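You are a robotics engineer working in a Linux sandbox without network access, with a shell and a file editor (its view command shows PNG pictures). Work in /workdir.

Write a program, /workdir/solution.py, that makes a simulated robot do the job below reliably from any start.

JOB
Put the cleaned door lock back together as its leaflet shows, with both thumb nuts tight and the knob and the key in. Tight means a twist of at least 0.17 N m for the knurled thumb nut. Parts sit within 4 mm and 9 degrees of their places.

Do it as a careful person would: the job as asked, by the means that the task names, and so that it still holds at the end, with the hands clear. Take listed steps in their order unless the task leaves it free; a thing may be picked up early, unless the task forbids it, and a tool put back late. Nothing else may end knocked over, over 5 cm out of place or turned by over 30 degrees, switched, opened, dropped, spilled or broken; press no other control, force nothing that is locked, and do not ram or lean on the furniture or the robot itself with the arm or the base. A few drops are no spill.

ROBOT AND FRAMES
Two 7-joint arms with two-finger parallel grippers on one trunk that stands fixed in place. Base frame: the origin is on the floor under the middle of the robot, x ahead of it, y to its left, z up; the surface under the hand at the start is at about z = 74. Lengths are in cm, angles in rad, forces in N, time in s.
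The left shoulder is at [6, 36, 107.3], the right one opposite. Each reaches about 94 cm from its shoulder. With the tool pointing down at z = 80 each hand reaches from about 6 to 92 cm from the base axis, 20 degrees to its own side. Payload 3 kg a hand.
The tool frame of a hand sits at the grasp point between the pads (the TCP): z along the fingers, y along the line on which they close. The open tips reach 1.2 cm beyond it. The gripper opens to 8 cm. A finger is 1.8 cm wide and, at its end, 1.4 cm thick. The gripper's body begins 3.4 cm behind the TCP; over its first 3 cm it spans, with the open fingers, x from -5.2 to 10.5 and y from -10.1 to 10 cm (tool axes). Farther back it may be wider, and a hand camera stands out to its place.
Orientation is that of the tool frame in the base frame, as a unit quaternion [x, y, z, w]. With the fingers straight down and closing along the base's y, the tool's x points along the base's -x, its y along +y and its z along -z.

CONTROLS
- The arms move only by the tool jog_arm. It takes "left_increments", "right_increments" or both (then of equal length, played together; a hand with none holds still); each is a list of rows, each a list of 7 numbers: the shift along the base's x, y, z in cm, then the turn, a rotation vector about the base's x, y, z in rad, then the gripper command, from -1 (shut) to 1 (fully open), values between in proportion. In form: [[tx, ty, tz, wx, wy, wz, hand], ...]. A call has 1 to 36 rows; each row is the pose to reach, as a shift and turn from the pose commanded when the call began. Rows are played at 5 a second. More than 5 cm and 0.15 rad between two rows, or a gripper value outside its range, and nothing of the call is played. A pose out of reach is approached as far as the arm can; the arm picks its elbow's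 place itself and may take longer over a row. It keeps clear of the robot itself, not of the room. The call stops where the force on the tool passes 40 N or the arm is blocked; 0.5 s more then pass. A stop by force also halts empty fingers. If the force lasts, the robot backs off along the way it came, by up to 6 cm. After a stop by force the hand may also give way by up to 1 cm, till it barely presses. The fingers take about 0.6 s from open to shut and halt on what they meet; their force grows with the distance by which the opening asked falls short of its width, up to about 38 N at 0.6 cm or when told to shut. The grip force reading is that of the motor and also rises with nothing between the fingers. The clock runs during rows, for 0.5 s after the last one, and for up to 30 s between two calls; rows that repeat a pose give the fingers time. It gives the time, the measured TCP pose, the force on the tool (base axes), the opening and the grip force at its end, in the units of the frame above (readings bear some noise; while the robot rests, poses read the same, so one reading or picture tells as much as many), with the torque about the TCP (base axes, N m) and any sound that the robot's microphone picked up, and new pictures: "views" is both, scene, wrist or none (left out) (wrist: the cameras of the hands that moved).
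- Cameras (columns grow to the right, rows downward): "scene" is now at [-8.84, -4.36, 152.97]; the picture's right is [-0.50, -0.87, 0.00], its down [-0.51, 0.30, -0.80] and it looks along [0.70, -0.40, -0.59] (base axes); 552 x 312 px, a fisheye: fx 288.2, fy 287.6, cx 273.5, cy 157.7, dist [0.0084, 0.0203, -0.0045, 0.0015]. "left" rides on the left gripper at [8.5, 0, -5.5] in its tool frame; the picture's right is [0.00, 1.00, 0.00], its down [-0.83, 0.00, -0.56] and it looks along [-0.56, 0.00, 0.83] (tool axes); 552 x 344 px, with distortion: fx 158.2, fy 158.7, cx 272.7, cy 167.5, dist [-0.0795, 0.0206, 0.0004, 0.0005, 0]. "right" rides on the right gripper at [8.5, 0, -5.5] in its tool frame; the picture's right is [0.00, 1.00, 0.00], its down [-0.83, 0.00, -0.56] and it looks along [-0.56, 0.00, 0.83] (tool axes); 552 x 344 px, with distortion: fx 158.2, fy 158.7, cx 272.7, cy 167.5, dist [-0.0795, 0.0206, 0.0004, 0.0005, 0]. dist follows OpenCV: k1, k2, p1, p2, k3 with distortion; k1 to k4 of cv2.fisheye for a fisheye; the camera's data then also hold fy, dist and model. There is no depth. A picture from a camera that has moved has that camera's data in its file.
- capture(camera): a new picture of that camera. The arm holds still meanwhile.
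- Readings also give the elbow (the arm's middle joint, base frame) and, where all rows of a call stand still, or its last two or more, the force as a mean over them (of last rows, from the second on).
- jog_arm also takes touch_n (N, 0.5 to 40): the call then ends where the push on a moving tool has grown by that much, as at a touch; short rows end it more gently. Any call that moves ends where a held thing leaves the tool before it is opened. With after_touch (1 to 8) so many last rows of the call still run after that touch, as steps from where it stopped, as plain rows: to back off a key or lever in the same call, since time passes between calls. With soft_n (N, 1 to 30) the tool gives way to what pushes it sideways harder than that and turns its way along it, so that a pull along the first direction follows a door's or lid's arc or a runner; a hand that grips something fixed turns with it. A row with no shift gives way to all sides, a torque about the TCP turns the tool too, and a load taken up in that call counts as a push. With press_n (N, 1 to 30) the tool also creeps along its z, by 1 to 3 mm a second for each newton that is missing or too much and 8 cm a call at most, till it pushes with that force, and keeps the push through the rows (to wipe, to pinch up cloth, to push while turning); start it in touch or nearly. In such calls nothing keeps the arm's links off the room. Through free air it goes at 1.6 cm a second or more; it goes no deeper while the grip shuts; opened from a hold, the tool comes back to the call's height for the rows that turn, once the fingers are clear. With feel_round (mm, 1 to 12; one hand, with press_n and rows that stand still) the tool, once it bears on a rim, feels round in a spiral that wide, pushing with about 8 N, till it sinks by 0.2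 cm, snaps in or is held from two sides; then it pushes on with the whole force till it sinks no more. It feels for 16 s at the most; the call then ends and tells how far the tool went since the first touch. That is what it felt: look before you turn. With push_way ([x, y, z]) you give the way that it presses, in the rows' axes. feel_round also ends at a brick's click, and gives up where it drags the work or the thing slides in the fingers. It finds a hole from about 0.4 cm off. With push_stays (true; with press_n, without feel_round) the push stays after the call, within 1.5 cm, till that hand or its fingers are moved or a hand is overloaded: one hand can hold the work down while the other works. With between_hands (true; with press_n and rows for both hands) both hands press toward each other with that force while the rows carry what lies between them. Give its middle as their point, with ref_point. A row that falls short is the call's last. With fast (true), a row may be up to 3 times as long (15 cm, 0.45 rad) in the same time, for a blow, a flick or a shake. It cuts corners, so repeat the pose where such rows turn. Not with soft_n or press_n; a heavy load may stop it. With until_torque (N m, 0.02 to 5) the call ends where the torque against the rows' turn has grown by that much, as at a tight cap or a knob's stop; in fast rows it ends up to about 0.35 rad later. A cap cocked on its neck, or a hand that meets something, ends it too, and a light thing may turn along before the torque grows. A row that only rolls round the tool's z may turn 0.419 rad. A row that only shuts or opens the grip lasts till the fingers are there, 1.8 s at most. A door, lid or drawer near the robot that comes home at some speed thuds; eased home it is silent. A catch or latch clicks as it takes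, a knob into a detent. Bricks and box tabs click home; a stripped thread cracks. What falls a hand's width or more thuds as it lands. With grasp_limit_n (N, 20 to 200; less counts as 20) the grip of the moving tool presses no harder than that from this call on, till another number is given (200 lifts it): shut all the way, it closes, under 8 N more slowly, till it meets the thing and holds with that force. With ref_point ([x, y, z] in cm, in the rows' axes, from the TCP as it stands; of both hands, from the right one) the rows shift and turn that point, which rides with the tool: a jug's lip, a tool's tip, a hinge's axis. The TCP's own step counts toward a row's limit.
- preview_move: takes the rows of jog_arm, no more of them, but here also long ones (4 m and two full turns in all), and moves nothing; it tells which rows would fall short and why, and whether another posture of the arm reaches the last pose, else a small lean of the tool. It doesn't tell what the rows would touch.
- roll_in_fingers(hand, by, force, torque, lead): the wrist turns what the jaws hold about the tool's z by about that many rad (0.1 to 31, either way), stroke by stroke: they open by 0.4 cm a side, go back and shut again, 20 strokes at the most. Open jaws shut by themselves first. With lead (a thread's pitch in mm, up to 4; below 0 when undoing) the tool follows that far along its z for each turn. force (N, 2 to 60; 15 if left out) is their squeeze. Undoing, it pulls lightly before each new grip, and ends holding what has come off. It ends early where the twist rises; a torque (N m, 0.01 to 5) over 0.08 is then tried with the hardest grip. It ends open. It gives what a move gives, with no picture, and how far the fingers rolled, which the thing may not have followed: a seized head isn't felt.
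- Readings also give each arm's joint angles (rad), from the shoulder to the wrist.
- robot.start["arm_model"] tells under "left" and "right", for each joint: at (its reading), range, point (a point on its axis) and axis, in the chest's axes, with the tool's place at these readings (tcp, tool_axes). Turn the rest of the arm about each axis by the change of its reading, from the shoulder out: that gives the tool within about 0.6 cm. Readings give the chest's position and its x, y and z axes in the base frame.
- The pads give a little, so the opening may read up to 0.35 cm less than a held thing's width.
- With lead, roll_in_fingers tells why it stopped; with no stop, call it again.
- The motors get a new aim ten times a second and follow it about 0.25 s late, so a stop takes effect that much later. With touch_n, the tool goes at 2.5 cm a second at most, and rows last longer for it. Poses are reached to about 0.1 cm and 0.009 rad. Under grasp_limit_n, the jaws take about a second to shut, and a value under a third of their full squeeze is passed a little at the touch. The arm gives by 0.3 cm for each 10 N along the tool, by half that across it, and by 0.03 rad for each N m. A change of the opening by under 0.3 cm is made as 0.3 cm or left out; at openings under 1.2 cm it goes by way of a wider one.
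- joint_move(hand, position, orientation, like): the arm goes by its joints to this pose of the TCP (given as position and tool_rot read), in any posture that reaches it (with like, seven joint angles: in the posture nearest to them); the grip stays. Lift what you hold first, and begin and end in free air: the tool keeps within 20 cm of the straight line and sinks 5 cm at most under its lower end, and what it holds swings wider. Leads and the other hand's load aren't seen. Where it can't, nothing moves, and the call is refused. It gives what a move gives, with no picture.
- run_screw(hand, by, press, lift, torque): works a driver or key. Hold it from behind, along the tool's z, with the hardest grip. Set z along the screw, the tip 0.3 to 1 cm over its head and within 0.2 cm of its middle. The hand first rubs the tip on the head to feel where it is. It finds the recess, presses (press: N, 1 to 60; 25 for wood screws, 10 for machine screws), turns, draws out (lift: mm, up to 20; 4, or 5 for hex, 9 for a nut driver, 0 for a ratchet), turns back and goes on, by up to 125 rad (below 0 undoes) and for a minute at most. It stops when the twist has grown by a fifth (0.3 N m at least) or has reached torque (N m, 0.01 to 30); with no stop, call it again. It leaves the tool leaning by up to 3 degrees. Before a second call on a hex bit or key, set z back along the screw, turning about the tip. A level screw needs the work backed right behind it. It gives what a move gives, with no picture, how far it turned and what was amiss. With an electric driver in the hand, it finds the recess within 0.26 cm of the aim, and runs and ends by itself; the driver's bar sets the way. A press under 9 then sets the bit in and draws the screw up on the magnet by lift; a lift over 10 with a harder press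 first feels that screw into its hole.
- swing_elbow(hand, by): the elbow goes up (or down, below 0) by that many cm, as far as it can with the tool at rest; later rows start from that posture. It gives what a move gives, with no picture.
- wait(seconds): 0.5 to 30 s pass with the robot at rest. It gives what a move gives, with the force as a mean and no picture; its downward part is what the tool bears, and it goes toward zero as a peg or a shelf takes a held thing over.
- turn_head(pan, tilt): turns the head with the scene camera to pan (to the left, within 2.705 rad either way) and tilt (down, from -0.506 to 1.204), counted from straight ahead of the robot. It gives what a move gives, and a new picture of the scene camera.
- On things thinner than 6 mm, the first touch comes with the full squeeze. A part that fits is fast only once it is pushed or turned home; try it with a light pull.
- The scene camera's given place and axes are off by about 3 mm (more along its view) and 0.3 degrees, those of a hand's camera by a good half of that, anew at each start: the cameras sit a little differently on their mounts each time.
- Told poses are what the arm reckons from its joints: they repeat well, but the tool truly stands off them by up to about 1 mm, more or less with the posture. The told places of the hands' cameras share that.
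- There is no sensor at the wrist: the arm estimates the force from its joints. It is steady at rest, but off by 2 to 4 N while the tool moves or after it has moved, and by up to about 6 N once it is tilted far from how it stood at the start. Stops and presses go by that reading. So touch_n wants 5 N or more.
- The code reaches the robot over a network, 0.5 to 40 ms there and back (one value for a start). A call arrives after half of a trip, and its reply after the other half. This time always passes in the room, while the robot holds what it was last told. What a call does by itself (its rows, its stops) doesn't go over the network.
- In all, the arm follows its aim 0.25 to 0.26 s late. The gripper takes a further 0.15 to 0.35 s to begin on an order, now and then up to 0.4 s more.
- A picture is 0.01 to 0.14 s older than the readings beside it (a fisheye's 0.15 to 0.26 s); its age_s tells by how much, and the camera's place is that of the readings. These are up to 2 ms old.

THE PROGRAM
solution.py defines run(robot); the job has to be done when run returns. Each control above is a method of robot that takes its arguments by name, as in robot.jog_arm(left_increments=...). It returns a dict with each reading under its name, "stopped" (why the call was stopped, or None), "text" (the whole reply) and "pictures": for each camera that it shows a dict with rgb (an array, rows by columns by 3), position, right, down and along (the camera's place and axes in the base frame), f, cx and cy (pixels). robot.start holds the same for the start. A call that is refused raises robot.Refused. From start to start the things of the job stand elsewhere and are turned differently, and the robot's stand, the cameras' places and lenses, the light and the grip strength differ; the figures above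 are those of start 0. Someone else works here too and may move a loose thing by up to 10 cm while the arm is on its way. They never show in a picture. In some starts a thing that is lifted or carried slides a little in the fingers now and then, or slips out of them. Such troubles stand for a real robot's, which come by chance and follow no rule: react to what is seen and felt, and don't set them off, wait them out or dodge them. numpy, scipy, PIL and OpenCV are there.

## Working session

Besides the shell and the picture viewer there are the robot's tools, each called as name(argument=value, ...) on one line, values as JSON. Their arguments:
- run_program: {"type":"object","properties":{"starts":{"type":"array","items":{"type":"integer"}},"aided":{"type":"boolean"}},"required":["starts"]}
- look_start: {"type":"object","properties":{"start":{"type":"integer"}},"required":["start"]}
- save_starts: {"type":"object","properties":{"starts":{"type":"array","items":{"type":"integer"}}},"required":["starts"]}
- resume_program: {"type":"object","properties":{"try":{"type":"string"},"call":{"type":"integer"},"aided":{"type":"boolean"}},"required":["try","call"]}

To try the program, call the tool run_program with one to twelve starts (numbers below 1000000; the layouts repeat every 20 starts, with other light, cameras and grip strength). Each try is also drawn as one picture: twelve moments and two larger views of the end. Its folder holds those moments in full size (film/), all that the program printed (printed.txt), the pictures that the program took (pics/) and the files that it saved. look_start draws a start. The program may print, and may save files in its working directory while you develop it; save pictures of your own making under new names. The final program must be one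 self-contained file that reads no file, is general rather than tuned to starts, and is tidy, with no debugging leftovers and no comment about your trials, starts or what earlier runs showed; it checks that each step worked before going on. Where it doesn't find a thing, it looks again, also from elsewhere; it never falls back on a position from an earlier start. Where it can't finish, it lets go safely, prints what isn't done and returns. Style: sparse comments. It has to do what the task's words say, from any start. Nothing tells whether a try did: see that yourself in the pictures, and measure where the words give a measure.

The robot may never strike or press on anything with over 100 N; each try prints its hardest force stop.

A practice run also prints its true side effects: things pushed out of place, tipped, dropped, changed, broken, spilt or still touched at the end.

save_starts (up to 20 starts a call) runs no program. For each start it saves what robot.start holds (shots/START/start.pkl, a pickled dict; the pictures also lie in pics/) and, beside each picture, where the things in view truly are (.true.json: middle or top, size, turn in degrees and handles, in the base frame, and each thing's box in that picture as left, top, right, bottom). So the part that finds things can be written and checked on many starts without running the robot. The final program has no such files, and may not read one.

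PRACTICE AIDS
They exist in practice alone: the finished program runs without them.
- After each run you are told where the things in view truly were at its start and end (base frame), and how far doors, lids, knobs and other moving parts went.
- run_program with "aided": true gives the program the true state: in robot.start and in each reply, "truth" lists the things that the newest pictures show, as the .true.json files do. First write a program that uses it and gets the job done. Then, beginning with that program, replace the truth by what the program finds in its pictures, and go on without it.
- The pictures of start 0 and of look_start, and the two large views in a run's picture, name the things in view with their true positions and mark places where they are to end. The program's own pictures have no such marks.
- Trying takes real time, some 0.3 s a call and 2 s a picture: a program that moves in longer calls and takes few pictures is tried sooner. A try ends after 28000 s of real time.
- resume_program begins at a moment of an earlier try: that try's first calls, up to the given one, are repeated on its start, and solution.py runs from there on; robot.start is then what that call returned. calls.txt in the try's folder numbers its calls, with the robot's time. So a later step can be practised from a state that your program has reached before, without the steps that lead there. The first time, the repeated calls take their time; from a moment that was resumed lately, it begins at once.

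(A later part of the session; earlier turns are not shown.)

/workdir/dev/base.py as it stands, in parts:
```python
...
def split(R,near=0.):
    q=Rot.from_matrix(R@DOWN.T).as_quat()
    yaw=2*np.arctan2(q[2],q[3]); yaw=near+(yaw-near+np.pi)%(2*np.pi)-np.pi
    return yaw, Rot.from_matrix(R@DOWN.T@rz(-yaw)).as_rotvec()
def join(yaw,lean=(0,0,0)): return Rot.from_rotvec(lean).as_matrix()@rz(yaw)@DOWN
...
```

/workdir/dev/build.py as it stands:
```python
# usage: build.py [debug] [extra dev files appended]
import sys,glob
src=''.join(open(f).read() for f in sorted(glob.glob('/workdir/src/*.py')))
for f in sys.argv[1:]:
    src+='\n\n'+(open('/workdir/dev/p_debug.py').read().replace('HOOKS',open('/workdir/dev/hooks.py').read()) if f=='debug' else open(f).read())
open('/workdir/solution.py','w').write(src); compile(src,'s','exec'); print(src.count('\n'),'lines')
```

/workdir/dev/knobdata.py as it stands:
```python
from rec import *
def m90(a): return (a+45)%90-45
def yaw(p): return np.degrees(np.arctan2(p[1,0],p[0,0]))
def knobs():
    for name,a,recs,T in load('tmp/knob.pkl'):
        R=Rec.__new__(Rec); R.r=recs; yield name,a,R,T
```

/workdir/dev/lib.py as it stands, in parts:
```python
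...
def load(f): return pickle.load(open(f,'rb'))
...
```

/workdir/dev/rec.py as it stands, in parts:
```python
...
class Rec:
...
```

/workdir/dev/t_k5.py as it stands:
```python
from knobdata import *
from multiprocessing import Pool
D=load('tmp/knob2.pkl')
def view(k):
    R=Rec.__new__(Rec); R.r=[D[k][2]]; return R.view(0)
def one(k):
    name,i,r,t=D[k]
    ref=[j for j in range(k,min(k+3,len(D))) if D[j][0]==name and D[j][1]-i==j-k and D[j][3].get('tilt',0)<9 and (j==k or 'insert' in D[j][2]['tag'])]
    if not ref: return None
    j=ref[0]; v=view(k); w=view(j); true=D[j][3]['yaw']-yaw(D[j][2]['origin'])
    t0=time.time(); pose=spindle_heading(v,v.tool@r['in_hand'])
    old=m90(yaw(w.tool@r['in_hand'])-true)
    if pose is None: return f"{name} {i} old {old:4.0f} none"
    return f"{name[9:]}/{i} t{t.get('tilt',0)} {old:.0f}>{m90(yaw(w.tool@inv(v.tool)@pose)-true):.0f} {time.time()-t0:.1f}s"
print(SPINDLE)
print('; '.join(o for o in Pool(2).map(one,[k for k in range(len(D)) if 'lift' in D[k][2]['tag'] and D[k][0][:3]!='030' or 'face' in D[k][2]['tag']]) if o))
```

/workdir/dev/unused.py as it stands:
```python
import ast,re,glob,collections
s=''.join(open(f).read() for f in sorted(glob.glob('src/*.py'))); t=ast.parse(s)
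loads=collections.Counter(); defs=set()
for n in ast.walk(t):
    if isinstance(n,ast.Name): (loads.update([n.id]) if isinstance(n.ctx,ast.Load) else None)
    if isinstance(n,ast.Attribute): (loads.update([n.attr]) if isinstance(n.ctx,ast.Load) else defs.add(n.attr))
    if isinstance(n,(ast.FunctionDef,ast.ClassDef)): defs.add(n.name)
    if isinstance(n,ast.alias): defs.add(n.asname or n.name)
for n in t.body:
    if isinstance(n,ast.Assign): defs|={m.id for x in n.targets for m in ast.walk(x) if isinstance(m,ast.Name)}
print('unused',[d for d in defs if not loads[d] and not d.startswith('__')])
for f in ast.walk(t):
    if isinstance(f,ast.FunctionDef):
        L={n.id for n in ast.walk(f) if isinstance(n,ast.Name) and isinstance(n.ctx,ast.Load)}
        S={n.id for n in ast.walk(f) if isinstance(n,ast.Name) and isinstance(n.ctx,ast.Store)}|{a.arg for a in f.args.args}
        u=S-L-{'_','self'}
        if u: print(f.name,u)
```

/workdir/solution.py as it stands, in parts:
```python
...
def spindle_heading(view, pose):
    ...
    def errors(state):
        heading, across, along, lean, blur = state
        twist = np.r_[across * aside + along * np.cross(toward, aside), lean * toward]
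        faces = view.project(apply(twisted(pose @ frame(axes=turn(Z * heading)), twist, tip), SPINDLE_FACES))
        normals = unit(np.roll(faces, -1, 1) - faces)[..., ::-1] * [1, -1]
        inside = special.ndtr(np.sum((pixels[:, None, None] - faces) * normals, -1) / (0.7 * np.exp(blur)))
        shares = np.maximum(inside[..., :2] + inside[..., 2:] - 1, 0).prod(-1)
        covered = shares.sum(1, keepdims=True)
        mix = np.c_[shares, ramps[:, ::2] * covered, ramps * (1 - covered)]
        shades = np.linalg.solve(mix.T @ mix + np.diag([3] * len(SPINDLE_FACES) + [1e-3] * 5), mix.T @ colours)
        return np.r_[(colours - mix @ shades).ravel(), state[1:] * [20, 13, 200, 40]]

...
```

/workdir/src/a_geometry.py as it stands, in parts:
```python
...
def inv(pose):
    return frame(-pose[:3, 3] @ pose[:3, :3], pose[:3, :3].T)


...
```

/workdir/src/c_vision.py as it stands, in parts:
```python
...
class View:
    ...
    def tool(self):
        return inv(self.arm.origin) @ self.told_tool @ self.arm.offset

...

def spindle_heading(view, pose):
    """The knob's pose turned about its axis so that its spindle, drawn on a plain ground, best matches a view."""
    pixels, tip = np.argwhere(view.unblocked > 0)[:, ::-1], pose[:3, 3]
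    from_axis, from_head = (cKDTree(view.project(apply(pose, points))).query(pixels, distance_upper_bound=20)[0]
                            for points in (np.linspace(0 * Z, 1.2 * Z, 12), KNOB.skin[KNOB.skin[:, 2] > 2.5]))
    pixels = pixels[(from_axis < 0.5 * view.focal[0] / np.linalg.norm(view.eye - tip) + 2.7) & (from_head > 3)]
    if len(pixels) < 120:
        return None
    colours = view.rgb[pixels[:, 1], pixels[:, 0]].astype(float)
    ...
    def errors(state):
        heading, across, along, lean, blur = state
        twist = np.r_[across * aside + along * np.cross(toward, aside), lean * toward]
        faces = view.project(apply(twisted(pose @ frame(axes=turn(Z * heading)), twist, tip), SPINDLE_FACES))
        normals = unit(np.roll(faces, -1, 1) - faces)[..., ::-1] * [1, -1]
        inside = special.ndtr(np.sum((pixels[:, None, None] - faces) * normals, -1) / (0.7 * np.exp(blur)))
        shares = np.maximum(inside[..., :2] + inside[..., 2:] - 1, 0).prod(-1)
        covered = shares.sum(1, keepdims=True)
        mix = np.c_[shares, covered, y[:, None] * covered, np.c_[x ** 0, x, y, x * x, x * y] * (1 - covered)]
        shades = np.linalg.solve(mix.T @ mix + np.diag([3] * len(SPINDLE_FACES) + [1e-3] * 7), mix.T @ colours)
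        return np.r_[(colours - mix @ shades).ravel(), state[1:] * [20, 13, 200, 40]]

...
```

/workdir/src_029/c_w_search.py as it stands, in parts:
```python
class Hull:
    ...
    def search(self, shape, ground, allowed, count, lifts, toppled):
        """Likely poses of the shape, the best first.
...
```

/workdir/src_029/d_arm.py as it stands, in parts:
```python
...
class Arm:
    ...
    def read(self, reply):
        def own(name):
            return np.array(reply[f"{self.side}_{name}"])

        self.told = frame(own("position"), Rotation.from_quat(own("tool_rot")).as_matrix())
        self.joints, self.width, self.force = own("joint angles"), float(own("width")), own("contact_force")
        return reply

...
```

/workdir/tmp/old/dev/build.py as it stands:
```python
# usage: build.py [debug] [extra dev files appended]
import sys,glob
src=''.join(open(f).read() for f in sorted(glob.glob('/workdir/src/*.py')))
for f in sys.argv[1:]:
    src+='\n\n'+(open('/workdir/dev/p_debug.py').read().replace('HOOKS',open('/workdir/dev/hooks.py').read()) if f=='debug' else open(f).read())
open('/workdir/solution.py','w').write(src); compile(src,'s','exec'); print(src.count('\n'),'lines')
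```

```bash
cd /workdir; cat > dev/t_k9.py <<'E'
from knobdata import *
from multiprocessing import Pool
import re
D=load('tmp/knob2.pkl')
PLAIN='97/247 67/58 100/183 109/177 82/23 137/141 141/173 80/166 90/142 62/23 74/23 96/245 98/204 139/195 64/159 81/141 88/158 89/128 65/89 73/170 105/93 148/146 96/250 108/214 79/147 95/53 138/154 66/181 63/349 100/188 102/23 145/111'.split()
def view(k):
    R=Rec.__new__(Rec); R.r=[D[k][2]]; return R.view(0)
S=[]
for k,(name,i,r,t) in enumerate(D):
    if f"{name[9:]}/{i}" in PLAIN or 'face' in r['tag']:
        j=[j for j in range(k,min(k+4,len(D))) if D[j][0]==name and D[j][3].get('tilt',0)<9][0]
        S.append((f"{name[9:]}/{i}",view(k),view(j),r['in_hand'],D[j][3]['yaw']-yaw(D[j][2]['origin'])))
src=re.search(r'def spindle_heading.*?\n\n\n',open('src/c_vision.py').read(),re.S).group(0)
LIN=("np.c_[x ** 0, x, y, x * x, x * y]","np.c_[x ** 0, x, y]","[1e-3] * 7","[1e-3] * 5")
def L(v): return ("1.2 * Z",f"{v} * Z","< 120","< 60")
def RI(v): return ("[3] * len",f"[{v}] * len")
HALO=("        shades =","        wide = special.ndtr(np.sum((pixels[:, None, None] - faces) * normals, -1) / (2 * 0.7 * np.exp(blur)))\n        mix = np.c_[mix, covered[:, 0] - np.maximum(wide[..., :2] + wide[..., 2:] - 1, 0).prod(-1).sum(1)]\n        shades =","[1e-3] * 7","[1e-3] * 8","[1e-3] * 5","[1e-3] * 6")
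V={'quad':(),'lin':LIN,'lin L.5':LIN+L(.5),'lin L.8':LIN+L(.8),'lin R10':LIN+RI(10),'lin R30':LIN+RI(30),'lin halo':LIN+HALO,'lin halo R10':LIN+HALO+RI(10),'lin halo L.6':LIN+HALO+L(.6),'quad halo':HALO,'quad halo L.6':HALO+L(.6),'quad L.6':L(.6)}
def one(n):
    s=src
    for a,b in zip(V[n][::2],V[n][1::2]): s=s.replace(a,b)
    g=dict(globals()); exec(s,g); e=[]
    for name,v,w,h,true in S:
        p=g['spindle_heading'](v,v.tool@h); e.append(99 if p is None else m90(yaw(w.tool@inv(v.tool)@p)-true))
    e=np.array(e); return f"{n:14} rms {np.sqrt(np.mean(e**2)):.2f} "+' '.join(f"{S[i][0]}:{e[i]:.0f}" for i in np.argsort(-abs(e))[:7])
for o in Pool(2).imap(one,V): print(o,flush=True)
E
OMP_NUM_THREADS=1 python dev/t_k9.py
```

```text
quad           rms 2.33 180/47:-7 79/147:5 180/46:-4 141/173:4 82/23:4 100/188:-4 148/146:-3
lin            rms 2.54 100/188:-8 79/147:5 63/349:5 180/47:-4 141/173:4 102/23:-4 180/46:-3
lin L.5        rms 2.44 100/188:-8 79/147:5 141/173:4 63/349:4 180/46:-4 148/146:-4 102/23:-3
lin L.8        rms 2.45 100/188:-8 79/147:5 141/173:4 63/349:4 102/23:-4 180/47:-4 180/46:-3
lin R10        rms 3.03 63/349:9 97/247:7 100/188:-7 79/147:6 180/47:-6 180/46:-5 141/173:4
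lin R30        rms 4.07 63/349:11 88/158:11 100/183:8 97/247:8 80/166:7 79/147:7 180/47:-7
lin halo       rms 2.89 100/188:-12 79/147:6 63/349:5 180/47:-4 141/173:4 180/46:-4 102/23:-4
lin halo R10   rms 3.12 63/349:9 100/188:-9 79/147:7 97/247:6 180/47:-6 180/46:-5 62/23:5
lin halo L.6   rms 2.82 100/188:-11 79/147:6 63/349:5 141/173:4 180/46:-4 102/23:-4 148/146:-3
quad halo      rms 2.46 180/47:-7 148/146:5 180/46:-5 79/147:5 82/23:4 74/23:4 100/188:-4
quad halo L.6  rms 2.46 180/47:-7 180/46:-5 79/147:5 74/23:4 100/188:-4 148/146:-4 102/23:-4
quad L.6       rms 2.41 180/47:-6 180/46:-5 74/23:5 79/147:5 141/173:4 100/188:-4 148/146:-4
```

```bash
cd /workdir; python dev/build.py; awk 'length>120' src/*.py; python dev/unused.py; rm -rf src_031; cp -r src src_031; cp solution.py tmp/solution_031.py; diff tmp/solution_029.py solution.py; OMP_NUM_THREADS=1 python dev/t_k5.py | tail -1 | cut -c1-200
```

```text
2213 lines
unused ['run']
creases {'spacing'}
10c10
< from scipy import ndimage
---
> from scipy import ndimage, optimize, special
357c357
<     Prism(0, 2.55, box(-0.35, 0.35, -0.35, 0.35)), Prism(2.55, 2.95, disc(0, 0, 1.03)),
---
>     Prism(0, 2.55, box(-0.37, 0.37, -0.37, 0.37)), Prism(2.55, 2.95, disc(0, 0, 1.03)),
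359a360,361
> SPINDLE = mirrored((0.38, -0.34), (0.34, -0.38), (-0.34, -0.38), (-0.38, -0.34))[::-1]
> SPINDLE_FACES = np.array([[(*a, 0), (*b, 0), (*b, 2.55), (*a, 2.55)] for a, b in zip(SPINDLE, np.roll(SPINDLE, -1, 0))])
549a552,582
> def spindle_heading(view, pose):
>     """The knob's pose turned about its axis so that its spindle, drawn on a plain ground, best matches a view."""
>     pixels, tip = np.argwhere(view.unblocked > 0)[:, ::-1], pose[:3, 3]
>     from_axis, from_head = (cKDTree(view.project(apply(pose, points))).query(pixels, distance_upper_bound=20)[0]
>                             for points in (np.linspace(0 * Z, 1.2 * Z, 12), KNOB.skin[KNOB.skin[:, 2] > 2.5]))
>     pixels = pixels[(from_axis < 0.5 * view.focal[0] / np.linalg.norm(view.eye - tip) + 2.7) & (from_head > 3)]
>     if len(pixels) < 120:
>         return None
>     colours = view.rgb[pixels[:, 1], pixels[:, 0]].astype(float)
>     colours = (colours + colours.mean(1, keepdims=True)) / 2
>     (x, y), toward = (pixels - pixels.mean(0)).T / 10, unit(view.eye - tip)
>     aside = unit(np.cross(pose[:3, 2], toward))
> 
>     def errors(state):
>         heading, across, along, lean, blur = state
>         twist = np.r_[across * aside + along * np.cross(toward, aside), lean * toward]
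>         faces = view.project(apply(twisted(pose @ frame(axes=turn(Z * heading)), twist, tip), SPINDLE_FACES))
>         normals = unit(np.roll(faces, -1, 1) - faces)[..., ::-1] * [1, -1]
>         inside = special.ndtr(np.sum((pixels[:, None, None] - faces) * normals, -1) / (0.7 * np.exp(blur)))
>         shares = np.maximum(inside[..., :2] + inside[..., 2:] - 1, 0).prod(-1)
>         covered = shares.sum(1, keepdims=True)
>         mix = np.c_[shares, covered, y[:, None] * covered, np.c_[x ** 0, x, y, x * x, x * y] * (1 - covered)]
>         shades = np.linalg.solve(mix.T @ mix + np.diag([3] * len(SPINDLE_FACES) + [1e-3] * 7), mix.T @ colours)
>         return np.r_[(colours - mix @ shades).ravel(), state[1:] * [20, 13, 200, 40]]
> 
>     limits = np.array([3, 0.4, 0.4, 0.12, 0.8])
>     fits = [optimize.least_squares(errors, [rad(start), 0, 0, 0, 0], bounds=(-limits, limits), loss="soft_l1",
>                                    f_scale=4, ftol=1e-3, max_nfev=25) for start in range(-30, 46, 15)]
>     return pose @ frame(axes=turn(Z * min(fits, key=itemgetter("cost")).x[0]))
> 
> 
1436a1470,1481
>     def displays(self, part, in_hand, arm, yaw):
>         """Poses of the tool, the nearest to the held part's place first, that show its tip against the bare board."""
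>         heights, place = self.scene.heights(part), self.scene.place(part)[:3, 3]
>         spots = itertools.product(range(-20, 21, 4), range(-16, 13, 4), [TALLEST + 2])
>         for spot in sorted(spots, key=lambda spot: np.linalg.norm(spot - place)):
>             tool = frame(spot, tool_axes(yaw))
>             eye, tip = apply(tool, CAMERA), (tool @ in_hand)[:3, 3]
>             sight = np.linspace(tip, tip + (eye - tip) * tip[2] / (tip - eye)[2], 12)
>             if (heights.gap(sight, 3.5) > -0.1 and heights.at(sight[-1], -2) > -0.1
>                     and heights.room(tool, arm.width, 0.5) > 0 and self.reaches(arm, tool)):
>                 yield tool
> 
1729c1774
< KNOB_TURNS = [(0, 0, by) for by in (0, 12, -12, -24, 24, 36, -36, -46, 46, 0)]
---
> KNOB_TURNS = [(0, 0, by) for by in (0, 7, -7, 16, -16, 30, -30, 46, -46, 0)]
1871,1877c1916,1940
<     def target(self, part):
<         """A part's place, suited to how its neighbours lie."""
<         scene = self.scene
<         place, follower = scene.place(part), scene.named("follower")
<         if part.shape is KNOB:
<             return place @ frame(axes=turn(Z * twist_between(place, follower.nearest(follower.pose, place))[5] / 2))
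<         return place
---
>     def face_spindle(self, knob):
>         """Looks against bare wood which way the held knob's square spindle faces; tells whether two views agree."""
>         arm, place, planned, sightings = self.arm, self.scene.place(knob), self.in_hand, []
>         yaw = np.arctan2(*-(place @ inv(planned))[1::-1, 0])
>         for tool in itertools.islice(self.planner.displays(knob, planned, arm, yaw), 5):
>             self.travel(tool)
>             view = self.check_hold()
>             seen = spindle_heading(view, view.tool @ self.in_hand)
>             if seen is None:
>                 return False
>             seen = inv(view.tool) @ seen
>             off = min((rotvec(inv(seen) @ knob.nearest(other, seen))[2] for other in sightings), key=abs, default=1)
>             if abs(off) < rad(4):
>                 break
>             sightings.append(seen)
>         else:
>             return False
> 
>         def cost(in_hand):
>             tool = place @ inv(in_hand)
>             clear = self.scene.heights(knob).room(tool, arm.width + 1, 0.1) > 0 and self.planner.reaches(arm, tool)
>             return np.linalg.norm(rotvec(in_hand @ inv(planned))) - 2 * clear
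> 
>         self.gripped = self.in_hand = min((seen @ frame(axes=turn(Z * off / 2)) @ way for way in knob.alike), key=cost)
>         return True
1886c1949
<             place = self.target(part) if in_lock else part.stand
---
>             place = self.scene.place(part) if in_lock else part.stand
1900a1964
>             faced = shape is KNOB and in_lock and self.face_spindle(part)
1912a1977,1980
>                 if faced:
>                     # The follower turns with the spindle, so this sets both square.
>                     back = Z * twist_between(arm.aim, tool_at(seat))[5]
>                     arm.move(twisted(arm.aim, np.r_[0, 0, 0, back], (arm.pose @ self.in_hand)[:3, 3]))
62/23 t2 -0>-1 0.4s; 63/84 t0 0>-8 0.2s; 63/176 t0 -14>-0 0.2s; 63/240 t2 30>29 0.4s; 63/265 t60 -6>-6 0.4s; 63/285 t0 23>-1 0.2s; 63/349 t71 17>2 0.5s; 64/159 t1 3>3 0.2s; 65/89 t0 1>0 0.2s; 65/150 t
```

run_program(starts=[201,202,204,207,209,212,213,215,218,219])

```text
start 201: the program ran to its end; ended at 1339 s after 607 calls; force stops 0; side effects: none; picture: runs/031_start201/film.png
truly, at the start (base frame, cm): brass latch bolt middle [62.2, -13.1, 75.5], turned 90.0 degrees; brass follower middle [39.0, 11.7, 75.7], turned 123.0 degrees; coil spring middle [55.3, -16.5, 75.5], turned -27.0 degrees; blued dead bolt middle [39.3, 20.6, 75.7], turned 143.0 degrees; brass lever middle [42.0, -21.5, 76.1], turned -90.0 degrees; copper lever middle [36.0, -21.5, 76.1], turned -90.0 degrees; black lock cover middle [54.5, 11.5, 76.6], turned -90.0 degrees; brass door knob middle [57.9, -28.3, 78.1], turned -20.0 degrees; old door key middle [51.3, -29.1, 78.3], turned -90.0 degrees; knurled thumb nut middle [34.1, -31.7, 75.5], turned -11.0 degrees; knurled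 thumb nut middle [56.7, -9.6, 75.5], turned -171.0 degrees; black lock case middle [48.0, -6.5, 76.4], turned -90.0 degrees; scrap tray middle [34.9, -43.3, 75.1], turned -90.0 degrees; pale plywood board middle [45.0, -6.5, 75.9], turned -90.0 degrees; folded grey t-shirt middle [55.6, -46.3, 77.1], turned -89.0 degrees; folded grey t-shirt middle [55.4, -47.1, 75.0], turned -91.0 degrees
truly, at the end (base frame, cm): brass latch bolt middle [50.4, -3.8, 76.1], turned -89.0 degrees; brass follower middle [50.5, -8.4, 76.1], turned 93.0 degrees; coil spring middle [50.5, -11.8, 75.9], turned -89.0 degrees; blued dead bolt middle [46.3, -2.6, 76.1], turned -89.0 degrees; brass lever middle [46.4, -5.0, 75.9], turned -89.0 degrees; copper lever middle [46.4, -5.0, 76.3], turned -88.0 degrees; black lock cover middle [48.1, -6.3, 77.7], turned -89.0 degrees; brass door knob middle [50.5, -8.4, 78.9], turned -88.0 degrees; old door key middle [44.3, -4.9, 78.7], turned -90.0 degrees; knurled thumb nut middle [45.7, -11.7, 77.9], turned -130.0 degrees; knurled thumb nut middle [48.6, -1.3, 77.9], turned -1.0 degrees; scrap tray middle [34.9, -43.3, 75.1], turned -90.0 degrees; folded grey t-shirt middle [55.6, -46.3, 77.1], turned -89.0 degrees; folded grey t-shirt middle [55.4, -47.1, 75.0], turned -91.0 degrees
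the spring isn't where it was
the first nut slipped out
The lock is together.

start 202: the program ran to its end; ended at 1293 s after 598 calls; force stops 0; side effects: none; picture: runs/031_start202/film.png
truly, at the start (base frame, cm): brass latch bolt middle [34.8, -3.1, 75.7], turned -23.0 degrees; brass follower middle [30.1, -17.9, 75.7], turned 36.0 degrees; coil spring middle [31.3, -29.5, 75.5], turned -176.0 degrees; blued dead bolt middle [42.6, 14.8, 75.7], turned 177.0 degrees; brass lever middle [42.0, -21.5, 76.1], turned -90.0 degrees; copper lever middle [36.0, -21.5, 76.1], turned -90.0 degrees; black lock cover middle [54.5, 11.5, 76.6], turned -90.0 degrees; brass door knob middle [56.8, -2.7, 78.1], turned 180.0 degrees; old door key middle [51.2, -29.1, 78.3], turned -90.0 degrees; knurled thumb nut middle [44.7, 4.2, 75.5], turned -83.0 degrees; knurled thumb nut middle [58.9, -28.0, 75.5], turned -150.0 degrees; folded grey t-shirt middle [55.6, -46.3, 77.1], turned -89.0 degrees; folded grey t-shirt middle [55.4, -47.1, 75.0], turned -91.0 degrees; black lock case middle [48.0, -6.5, 76.4], turned -90.0 degrees; door lock leaflet middle [76.2, -8.5, 87.3], turned -87.0 degrees; pale plywood board middle [45.0, -6.5, 75.9], turned -90.0 degrees
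truly, at the end (base frame, cm): brass latch bolt middle [50.0, -4.2, 76.1], turned -90.0 degrees; blued dead bolt middle [46.0, -3.0, 76.1], turned -90.0 degrees; brass lever middle [46.0, -5.4, 75.9], turned -92.0 degrees; copper lever middle [45.9, -5.4, 76.3], turned -91.0 degrees; black lock cover middle [47.6, -6.7, 77.7], turned -90.0 degrees; brass door knob middle [50.0, -8.9, 78.9], turned -94.0 degrees; old door key middle [43.8, -5.1, 78.7], turned -90.0 degrees; knurled thumb nut middle [45.1, -12.1, 77.9], turned 154.0 degrees; knurled thumb nut middle [48.3, -1.7, 77.9], turned 122.0 degrees; scrap tray middle [34.9, -43.3, 75.1], turned -90.0 degrees; folded grey t-shirt middle [55.6, -46.3, 77.1], turned -89.0 degrees; folded grey t-shirt middle [55.4, -47.1, 75.0], turned -91.0 degrees
The lock is together.

start 204: the program ran to its end; ended at 1722 s after 857 calls; force stops 1, the hardest at 40 N; side effects: none; picture: runs/031_start204/film.png
truly, at the start (base frame, cm): brass latch bolt middle [40.9, 11.2, 75.7], turned -105.0 degrees; brass follower middle [56.3, -12.8, 75.7], turned 0.0 degrees; coil spring middle [30.2, 4.2, 75.5], turned -76.0 degrees; blued dead bolt middle [32.7, -14.6, 75.7], turned 167.0 degrees; brass lever middle [42.0, -21.5, 76.1], turned -90.0 degrees; copper lever middle [36.0, -21.5, 76.1], turned -90.0 degrees; black lock cover middle [54.5, 11.5, 76.6], turned -90.0 degrees; brass door knob middle [58.9, -30.0, 78.1], turned 65.0 degrees; old door key middle [51.3, -29.1, 78.3], turned -90.0 degrees; knurled thumb nut middle [33.6, -34.0, 74.9], turned -14.0 degrees; knurled thumb nut middle [29.0, -8.6, 75.5], turned -62.0 degrees; folded grey t-shirt middle [55.6, -46.3, 77.1],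 turned -89.0 degrees; teal t-shirt middle [59.3, 36.3, 77.9], its own corners (two of the hem, then the upper outer ends) [[62.0, 32.1, 74.5], [58.3, 36.1, 74.5], [62.1, 47.8, 74.5], [62.9, 39.3, 74.5]], the middle of its top edge [61.4, 39.5, 80.2], 16% lying open; folded grey t-shirt middle [55.4, -47.1, 75.0], turned -91.0 degrees; scrap tray middle [34.9, -43.3, 75.1], turned -90.0 degrees; white wash basket middle [58.5, 37.5, 77.7], turned -90.0 degrees
truly, at the end (base frame, cm): brass latch bolt middle [50.2, -4.5, 76.1], turned -89.0 degrees; brass follower middle [50.2, -9.2, 76.1], turned -90.0 degrees; blued dead bolt middle [46.1, -3.4, 76.1], turned -90.0 degrees; brass lever middle [46.1, -5.7, 75.9], turned -90.0 degrees; copper lever middle [46.1, -5.7, 76.3], turned -90.0 degrees; black lock cover middle [47.8, -7.0, 77.7], turned -89.0 degrees; brass door knob middle [58.9, -30.0, 78.1], turned 65.0 degrees; old door key middle [44.0, -5.6, 78.7], turned -90.0 degrees; knurled thumb nut middle [45.4, -12.5, 77.9], turned 32.0 degrees; knurled thumb nut middle [48.4, -2.0, 77.9], turned -157.0 degrees; scrap tray middle [34.9, -43.3, 75.1], turned -90.0 degrees; folded grey t-shirt middle [55.6, -46.3, 77.1], turned -89.0 degrees; folded grey t-shirt middle [55.4, -47.1, 75.0], turned -91.0 degrees
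the right arm was stopped on its way: stopped in row 8 (right hand): the held thing left the tool
the right arm was stopped on its way: stopped in row 2 (right hand): the held thing left the tool
the right arm was stopped on its way: stopped in row 8 (right hand): the held thing left the tool
the key slipped out
the fingers didn't get down to the knob
the fingers didn't get down to the knob
the fingers didn't get down to the knob
the fingers didn't get down to the knob
the fingers didn't get down to the knob
the fingers didn't get down to the knob
the fingers didn't get down to the knob
the fingers didn't get down to the knob
the fingers didn't get down to the knob
the fingers didn't get down to the knob
the fingers didn't get down to the knob
the fingers didn't get down to the knob
the fingers didn't get down to the knob
the fingers didn't get down to the knob
giving up on the knob
Not done: knob.

start 207: the program ran to its end; ended at 1267 s after 563 calls; force stops 0; side effects: none; picture: runs/031_start207/film.png
truly, at the start (base frame, cm): brass latch bolt middle [32.7, 6.5, 75.7], turned -160.0 degrees; brass follower middle [60.1, -20.5, 75.7], turned 12.0 degrees; coil spring middle [41.4, 14.5, 75.5], turned 47.0 degrees; blued dead bolt middle [32.8, 21.8, 75.2], turned 173.0 degrees; brass lever middle [42.0, -21.5, 76.1], turned -90.0 degrees; copper lever middle [36.0, -21.5, 76.1], turned -90.0 degrees; black lock cover middle [54.5, 11.5, 76.6], turned -90.0 degrees; brass door knob middle [38.6, -5.9, 78.1], turned -169.0 degrees; old door key middle [51.2, -29.1, 78.3], turned -90.0 degrees; knurled thumb nut middle [47.8, -25.6, 75.5], turned -174.0 degrees; knurled thumb nut middle [32.3, -4.4, 75.5], turned -42.0 degrees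; teal t-shirt middle [59.3, 36.3, 77.9], its own corners (two of the hem, then the upper outer ends) [[62.0, 32.1, 74.5], [58.3, 36.1, 74.5], [62.1, 47.7, 74.5], [62.9, 39.3, 74.5]], the middle of its top edge [61.4, 39.5, 80.2], 16% lying open; white wash basket middle [58.5, 37.5, 77.7], turned -90.0 degrees; black lock case middle [48.0, -6.5, 76.4], turned -90.0 degrees; folded grey t-shirt middle [55.6, -46.3, 77.1], turned -89.0 degrees; pale plywood board middle [45.0, -6.5, 75.9], turned -90.0 degrees
truly, at the end (base frame, cm): brass follower middle [50.6, -8.6, 76.1], turned -85.0 degrees; coil spring middle [50.8, -11.8, 75.9], turned -88.0 degrees; blued dead bolt middle [46.4, -2.8, 76.1], turned -88.0 degrees; brass lever middle [46.5, -5.2, 75.9], turned -87.0 degrees; black lock cover middle [48.2, -6.5, 77.7], turned -88.0 degrees; brass door knob middle [50.7, -8.6, 78.9], turned 95.0 degrees; old door key middle [44.4, -5.2, 78.7], turned -88.0 degrees; knurled thumb nut middle [48.7, -1.4, 77.9], turned -179.0 degrees; knurled thumb nut middle [46.0, -11.9, 77.9], turned -12.0 degrees; scrap tray middle [34.9, -43.3, 75.1], turned -90.0 degrees; folded grey t-shirt middle [55.6, -46.3, 77.1], turned -89.0 degrees; folded grey t-shirt middle [55.4, -47.1, 75.0], turned -91.0 degrees
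The lock is together.

start 209: the program ran to its end; ended at 1427 s after 659 calls; force stops 0; side effects: none; picture: runs/031_start209/film.png
truly, at the start (base frame, cm): brass latch bolt middle [43.5, 10.9, 75.7], turned -90.0 degrees; brass follower middle [35.5, 17.6, 75.7], turned 163.0 degrees; coil spring middle [31.4, -30.5, 75.5], turned -37.0 degrees; blued dead bolt middle [30.1, 6.4, 75.7], turned -121.0 degrees; brass lever middle [42.0, -21.5, 76.1], turned -90.0 degrees; copper lever middle [36.0, -21.5, 76.1], turned -90.0 degrees; black lock cover middle [54.5, 11.5, 76.6], turned -90.0 degrees; brass door knob middle [57.3, -24.6, 78.1], turned 51.0 degrees; old door key middle [51.3, -29.1, 78.3], turned -90.0 degrees; knurled thumb nut middle [39.4, -8.9, 75.5], turned -12.0 degrees; knurled thumb nut middle [38.2, -13.6, 75.5], turned -66.0 degrees; scrap tray middle [34.9, -43.3, 75.1], turned -90.0 degrees; folded grey t-shirt middle [55.6, -46.3, 77.1], turned -89.0 degrees; teal t-shirt middle [59.3, 36.3, 77.9], its own corners (two of the hem, then the upper outer ends) [[62.0, 32.1, 74.5], [58.3, 36.1, 74.5], [62.1, 47.8, 74.5], [62.9, 39.3, 74.5]], the middle of its top edge [61.4, 39.5, 80.2], 16% lying open; folded grey t-shirt middle [55.4, -47.1, 75.0], turned -91.0 degrees; door lock leaflet middle [79.4, -4.4, 87.3], turned -88.0 degrees
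truly, at the end (base frame, cm): blued dead bolt middle [46.5, -2.9, 76.1], turned -91.0 degrees; black lock cover middle [48.1, -6.7, 77.7], turned -91.0 degrees; brass door knob middle [50.5, -8.9, 78.9], turned -96.0 degrees; old door key middle [44.3, -5.1, 78.7], turned -92.0 degrees; knurled thumb nut middle [45.6, -12.0, 77.9], turned -178.0 degrees; knurled thumb nut middle [48.9, -1.6, 77.9], turned -39.0 degrees; scrap tray middle [34.9, -43.3, 75.1], turned -90.0 degrees; folded grey t-shirt middle [55.6, -46.3, 77.1], turned -89.0 degrees; folded grey t-shirt middle [55.4, -47.1, 75.0], turned -91.0 degrees
the right arm was stopped on its way: stopped in row 4 (right hand): the held thing left the tool
the right arm was stopped on its way: stopped in row 7 (right hand): the held thing left the tool
The lock is together.

start 212: the program ran to its end; ended at 1257 s after 564 calls; force stops 0; side effects: none; picture: runs/031_start212/film.png
truly, at the start (base frame, cm): brass latch bolt middle [34.2, -8.0, 75.7], turned -170.0 degrees; brass follower middle [56.6, -1.0, 75.7], turned -71.0 degrees; coil spring middle [36.4, 3.4, 75.5], turned 103.0 degrees; blued dead bolt middle [31.5, 9.3, 75.7], turned 169.0 degrees; brass lever middle [42.0, -21.5, 76.1], turned -90.0 degrees; copper lever middle [36.0, -21.5, 76.1], turned -90.0 degrees; black lock cover middle [54.5, 11.5, 76.6], turned -90.0 degrees; brass door knob middle [51.2, -21.3, 78.4], turned -90.0 degrees; old door key middle [51.2, -29.1, 78.3], turned -90.0 degrees; knurled thumb nut middle [56.4, -24.9, 75.5], turned -87.0 degrees; knurled thumb nut middle [30.4, -31.2, 75.5], turned 161.0 degrees; folded grey t-shirt middle [55.6, -46.3, 77.1], turned -89.0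 degrees; folded grey t-shirt middle [55.4, -47.1, 75.0], turned -91.0 degrees; black lock case middle [48.0, -6.5, 76.4], turned -90.0 degrees; pale plywood board middle [45.0, -6.5, 75.9], turned -90.0 degrees; door lock leaflet middle [75.9, -3.0, 87.3], turned -86.0 degrees
truly, at the end (base frame, cm): brass latch bolt middle [50.6, -4.7, 76.1], turned -91.0 degrees; brass follower middle [50.5, -9.4, 76.1], turned -89.0 degrees; coil spring middle [50.5, -12.7, 75.9], turned -90.0 degrees; blued dead bolt middle [46.6, -3.6, 76.1], turned -91.0 degrees; brass lever middle [46.6, -5.9, 75.9], turned -88.0 degrees; copper lever middle [46.6, -5.9, 76.3], turned -88.0 degrees; black lock cover middle [48.2, -7.2, 77.7], turned -90.0 degrees; brass door knob middle [50.5, -9.4, 78.9], turned 88.0 degrees; old door key middle [44.4, -5.8, 78.7], turned -87.0 degrees; knurled thumb nut middle [45.8, -12.6, 77.9], turned 143.0 degrees; knurled thumb nut middle [48.9, -2.2, 77.9], turned -78.0 degrees; scrap tray middle [34.9, -43.3, 75.1], turned -90.0 degrees; folded grey t-shirt middle [55.6, -46.3, 77.1], turned -89.0 degrees; folded grey t-shirt middle [55.4, -47.1, 75.0], turned -91.0 degrees
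The lock is together.

start 213: the program ran to its end; ended at 1432 s after 586 calls; force stops 0; side effects: none; picture: runs/031_start213/film.png
truly, at the start (base frame, cm): brass latch bolt middle [42.6, 10.6, 75.7], turned 73.0 degrees; brass follower middle [39.3, -11.2, 75.7], turned 45.0 degrees; coil spring middle [51.7, 20.9, 74.6], turned 7.0 degrees; blued dead bolt middle [34.5, 9.2, 75.7], turned -90.0 degrees; brass lever middle [42.0, -21.5, 76.1], turned -90.0 degrees; copper lever middle [36.0, -21.5, 76.1], turned -90.0 degrees; black lock cover middle [54.5, 11.5, 76.6], turned -90.0 degrees; brass door knob middle [60.4, -18.0, 78.1], turned -169.0 degrees; old door key middle [51.3, -29.1, 78.3], turned -90.0 degrees; knurled thumb nut middle [33.9, -0.3, 75.5], turned -58.0 degrees; knurled thumb nut middle [29.7, -22.6, 75.5], turned -171.0 degrees; door lock leaflet middle [79.3, 0.3, 87.3], turned -92.0 degrees; folded grey t-shirt middle [55.6, -46.3, 77.1], turned -89.0 degrees; teal t-shirt middle [59.3, 36.3, 77.9], its own corners (two of the hem, then the upper outer ends) [[62.0, 32.1, 74.5], [58.3, 36.1, 74.5], [62.1, 47.8, 74.5], [62.9, 39.3, 74.5]], the middle of its top edge [61.4, 39.5, 80.2], 16% lying open; folded grey t-shirt middle [55.4, -47.1, 75.0], turned -91.0 degrees; black lock case middle [48.0, -6.5, 76.4], turned -90.0 degrees
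truly, at the end (base frame, cm): coil spring middle [50.4, -12.2, 75.9], turned -90.0 degrees; blued dead bolt middle [46.4, -3.0, 76.1], turned -90.0 degrees; black lock cover middle [48.0, -6.7, 77.7], turned -90.0 degrees; brass door knob middle [50.4, -9.0, 78.9], turned 0.0 degrees; old door key middle [44.2, -5.3, 78.7], turned -90.0 degrees; knurled thumb nut middle [45.6, -12.1, 77.9], turned -164.0 degrees; knurled thumb nut middle [48.7, -1.7, 77.9], turned 76.0 degrees; scrap tray middle [34.9, -43.3, 75.1], turned -90.0 degrees; folded grey t-shirt middle [55.6, -46.3, 77.1], turned -89.0 degrees; folded grey t-shirt middle [55.4, -47.1, 75.0], turned -91.0 degrees
the fingers didn't get down to the spring
The lock is together.

start 215: the program ran to its end; ended at 1304 s after 571 calls; force stops 0; side effects: none; picture: runs/031_start215/film.png
truly, at the start (base frame, cm): brass latch bolt middle [30.0, 14.3, 75.7], turned 82.0 degrees; brass follower middle [28.6, 2.1, 75.7], turned 68.0 degrees; coil spring middle [38.9, -11.1, 75.5], turned 64.0 degrees; blued dead bolt middle [30.2, -13.2, 75.7], turned 93.0 degrees; brass lever middle [42.0, -21.5, 76.1], turned -90.0 degrees; copper lever middle [36.0, -21.5, 76.1], turned -90.0 degrees; black lock cover middle [54.5, 11.5, 76.6], turned -90.0 degrees; brass door knob middle [58.7, -6.5, 78.1], turned 99.0 degrees; old door key middle [51.3, -29.1, 78.3], turned -90.0 degrees; knurled thumb nut middle [62.7, -14.4, 74.6], turned -164.0 degrees; knurled thumb nut middle [31.6, -21.7, 75.5], turned 61.0 degrees; folded grey t-shirt middle [55.6, -46.3, 77.1], turned -89.0 degrees; folded grey t-shirt middle [55.4, -47.1, 75.0], turned -91.0 degrees; black lock case middle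 [48.0, -6.5, 76.4], turned -90.0 degrees; pale plywood board middle [45.0, -6.5, 75.9], turned -90.0 degrees; scrap tray middle [34.9, -43.3, 75.1], turned -90.0 degrees
truly, at the end (base frame, cm): brass latch bolt middle [50.6, -4.1, 76.1], turned -92.0 degrees; brass follower middle [50.4, -8.8, 76.1], turned -95.0 degrees; coil spring middle [50.3, -12.1, 75.9], turned -92.0 degrees; blued dead bolt middle [46.6, -2.7, 76.1], turned -92.0 degrees; brass lever middle [46.5, -5.1, 75.9], turned -91.0 degrees; copper lever middle [46.6, -5.1, 76.3], turned -91.0 degrees; black lock cover middle [48.1, -6.4, 77.7], turned -92.0 degrees; brass door knob middle [50.4, -8.7, 78.9], turned 177.0 degrees; old door key middle [44.4, -4.9, 78.7], turned -92.0 degrees; knurled thumb nut middle [45.5, -11.8, 77.9], turned 117.0 degrees; knurled thumb nut middle [49.0, -1.5, 77.9], turned 60.0 degrees; scrap tray middle [34.9, -43.3, 75.1], turned -90.0 degrees; folded grey t-shirt middle [55.6, -46.3, 77.1], turned -89.0 degrees; folded grey t-shirt middle [55.4, -47.1, 75.0], turned -91.0 degrees
The lock is together.

start 218: the program ran to its end; ended at 1420 s after 609 calls; force stops 0; side effects: none; picture: runs/031_start218/film.png
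truly, at the start (base frame, cm): brass latch bolt middle [32.4, 12.9, 75.7], turned 8.0 degrees; brass follower middle [59.5, -24.9, 75.7], turned -179.0 degrees; coil spring middle [26.6, -9.6, 74.6], turned 50.0 degrees; blued dead bolt middle [34.2, 21.0, 75.4], turned -168.0 degrees; brass lever middle [42.0, -21.5, 76.1], turned -90.0 degrees; copper lever middle [36.0, -21.5, 76.1], turned -90.0 degrees; black lock cover middle [54.5, 11.5, 76.6], turned -90.0 degrees; brass door knob middle [58.7, -19.5, 78.1], turned -1.0 degrees; old door key middle [51.3, -29.1, 78.3], turned -90.0 degrees; knurled thumb nut middle [37.8, -31.3, 75.5], turned 70.0 degrees; knurled thumb nut middle [30.0, -16.9, 75.5], turned 82.0 degrees; door lock leaflet middle [77.9, -1.5, 87.3], turned -83.0 degrees; teal t-shirt middle [59.3, 36.3, 77.9], its own corners (two of the hem, then the upper outer ends) [[62.0, 32.1, 74.5], [58.3, 36.1, 74.5], [62.1, 47.8, 74.5], [62.9, 39.3, 74.5]], the middle of its top edge [61.4, 39.5, 80.2], 16% lying open; black lock case middle [48.0, -6.5, 76.4], turned -90.0 degrees; white wash basket middle [58.5, 37.5, 77.7], turned -90.0 degrees; folded grey t-shirt middle [55.6, -46.3, 77.1], turned -89.0 degrees
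truly, at the end (base frame, cm): blued dead bolt middle [46.3, -3.1, 76.1], turned -95.0 degrees; brass lever middle [46.2, -5.5, 75.9], turned -96.0 degrees; black lock cover middle [47.6, -7.0, 77.7], turned -95.0 degrees; brass door knob middle [49.7, -9.4, 78.9], turned 176.0 degrees; old door key middle [43.9, -5.2, 78.7], turned -95.0 degrees; knurled thumb nut middle [44.7, -12.1, 77.9], turned 110.0 degrees; knurled thumb nut middle [48.7, -2.0, 77.9], turned -69.0 degrees; scrap tray middle [34.9, -43.3, 75.1], turned -90.0 degrees; folded grey t-shirt middle [55.6, -46.3, 77.1], turned -89.0 degrees; folded grey t-shirt middle [55.4, -47.1, 75.0], turned -91.0 degrees
the follower isn't where it was
The lock is together.

start 219: the program ran to its end; ended at 1481 s after 658 calls; force stops 0; side effects: none; picture: runs/031_start219/film.png
truly, at the start (base frame, cm): brass latch bolt middle [43.5, 10.9, 75.7], turned -90.0 degrees; brass follower middle [35.6, 7.5, 75.7], turned -123.0 degrees; coil spring middle [47.5, -31.9, 75.5], turned 13.0 degrees; blued dead bolt middle [57.5, -10.1, 75.7], turned 90.0 degrees; brass lever middle [42.0, -21.5, 76.1], turned -90.0 degrees; copper lever middle [36.0, -21.5, 76.1], turned -90.0 degrees; black lock cover middle [54.5, 11.5, 76.6], turned -90.0 degrees; brass door knob middle [55.9, -24.7, 78.1], turned 63.0 degrees; old door key middle [51.3, -29.1, 78.3], turned -90.0 degrees; knurled thumb nut middle [29.2, -30.6, 75.5], turned -45.0 degrees; knurled thumb nut middle [62.3, -17.8, 75.0], turned 127.0 degrees; folded grey t-shirt middle [55.6, -46.3, 77.1], turned -89.0 degrees; folded grey t-shirt middle [55.4, -47.1, 75.0], turned -91.0 degrees; scrap tray middle [34.9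, -43.3, 75.1], turned -90.0 degrees; teal t-shirt middle [59.3, 36.3, 77.9], its own corners (two of the hem, then the upper outer ends) [[62.0, 32.1, 74.5], [58.3, 36.1, 74.5], [62.1, 47.8, 74.5], [62.9, 39.3, 74.5]], the middle of its top edge [61.4, 39.5, 80.2], 16% lying open; door lock leaflet middle [80.0, -3.0, 87.3], turned -91.0 degrees
truly, at the end (base frame, cm): brass latch bolt middle [50.7, -4.1, 76.1], turned -90.0 degrees; brass follower middle [50.8, -8.8, 76.1], turned 89.0 degrees; coil spring middle [50.8, -12.0, 75.9], turned -88.0 degrees; blued dead bolt middle [46.6, -2.9, 76.1], turned -89.0 degrees; brass lever middle [46.7, -5.3, 75.9], turned -88.0 degrees; copper lever middle [46.7, -5.3, 76.3], turned -89.0 degrees; black lock cover middle [48.3, -6.6, 77.7], turned -90.0 degrees; brass door knob middle [50.8, -8.8, 78.9], turned 179.0 degrees; old door key middle [44.5, -5.2, 78.7], turned -89.0 degrees; knurled thumb nut middle [48.9, -1.6, 77.9], turned -20.0 degrees; knurled thumb nut middle [45.9, -12.0, 77.9], turned 9.0 degrees; scrap tray middle [34.9, -43.3, 75.1], turned -90.0 degrees; folded grey t-shirt middle [55.6, -46.3, 77.1], turned -89.0 degrees; folded grey t-shirt middle [55.4, -47.1, 75.0], turned -91.0 degrees
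the right hand doesn't get to its place
the right arm was stopped on its way: stopped in row 9 (right hand): the held thing left the tool
The lock is together.
```

```bash
cd /workdir; cmp solution.py tmp/solution_031.py && echo same; ls runs/031_start204; tail -130 runs/031_start204/calls.txt | cut -c1-220 | head -60; ls runs/031_start204/pics | tail -8
```

```text
same
calls.txt
film
film.png
pics
printed.txt
solution.py
728 1508.8 s jog_arm
729 1508.8 s capture
730 1509.7 s jog_arm
731 1511.4 s jog_arm
732 1512.3 s jog_arm
733 1512.4 s capture
734 1514.0 s jog_arm
735 1514.1 s capture
736 1523.8 s jog_arm
737 1524.8 s jog_arm
738 1524.8 s capture
739 1525.8 s jog_arm
740 1526.7 s jog_arm
741 1527.7 s jog_arm
742 1528.6 s jog_arm
743 1531.2 s jog_arm
744 1532.8 s jog_arm
745 1534.7 s jog_arm
746 1535.6 s jog_arm
747 1537.1 s jog_arm
748 1537.2 s capture
749 1538.8 s jog_arm
750 1538.9 s capture
751 1541.3 s jog_arm
752 1541.4 s capture
753 1553.4 s jog_arm
754 1556.1 s jog_arm
755 1557.0 s jog_arm
756 1557.1 s capture
757 1558.1 s jog_arm
758 1559.0 s jog_arm
759 1559.9 s jog_arm
760 1560.9 s jog_arm
761 1563.5 s jog_arm
762 1565.1 s jog_arm
763 1567.0 s jog_arm
764 1567.8 s jog_arm
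765 1570.2 s jog_arm
766 1571.1 s jog_arm
767 1571.2 s capture
768 1572.0 s jog_arm
769 1574.2 s jog_arm
770 1575.1 s jog_arm
771 1575.2 s capture
772 1576.1 s jog_arm
773 1578.6 s jog_arm
774 1579.5 s jog_arm
775 1579.6 s capture
776 1587.5 s jog_arm
777 1592.9 s jog_arm
778 1598.2 s jog_arm
779 1599.1 s jog_arm
780 1600.1 s jog_arm
781 1600.1 s capture
782 1601.1 s jog_arm
783 1602.0 s jog_arm
784 1603.0 s jog_arm
785 1603.9 s jog_arm
786 1606.5 s jog_arm
787 1607.9 s jog_arm
893_right.json
893_right.png
897_right.json
897_right.png
901_right.json
901_right.png
906_right.json
906_right.png
```

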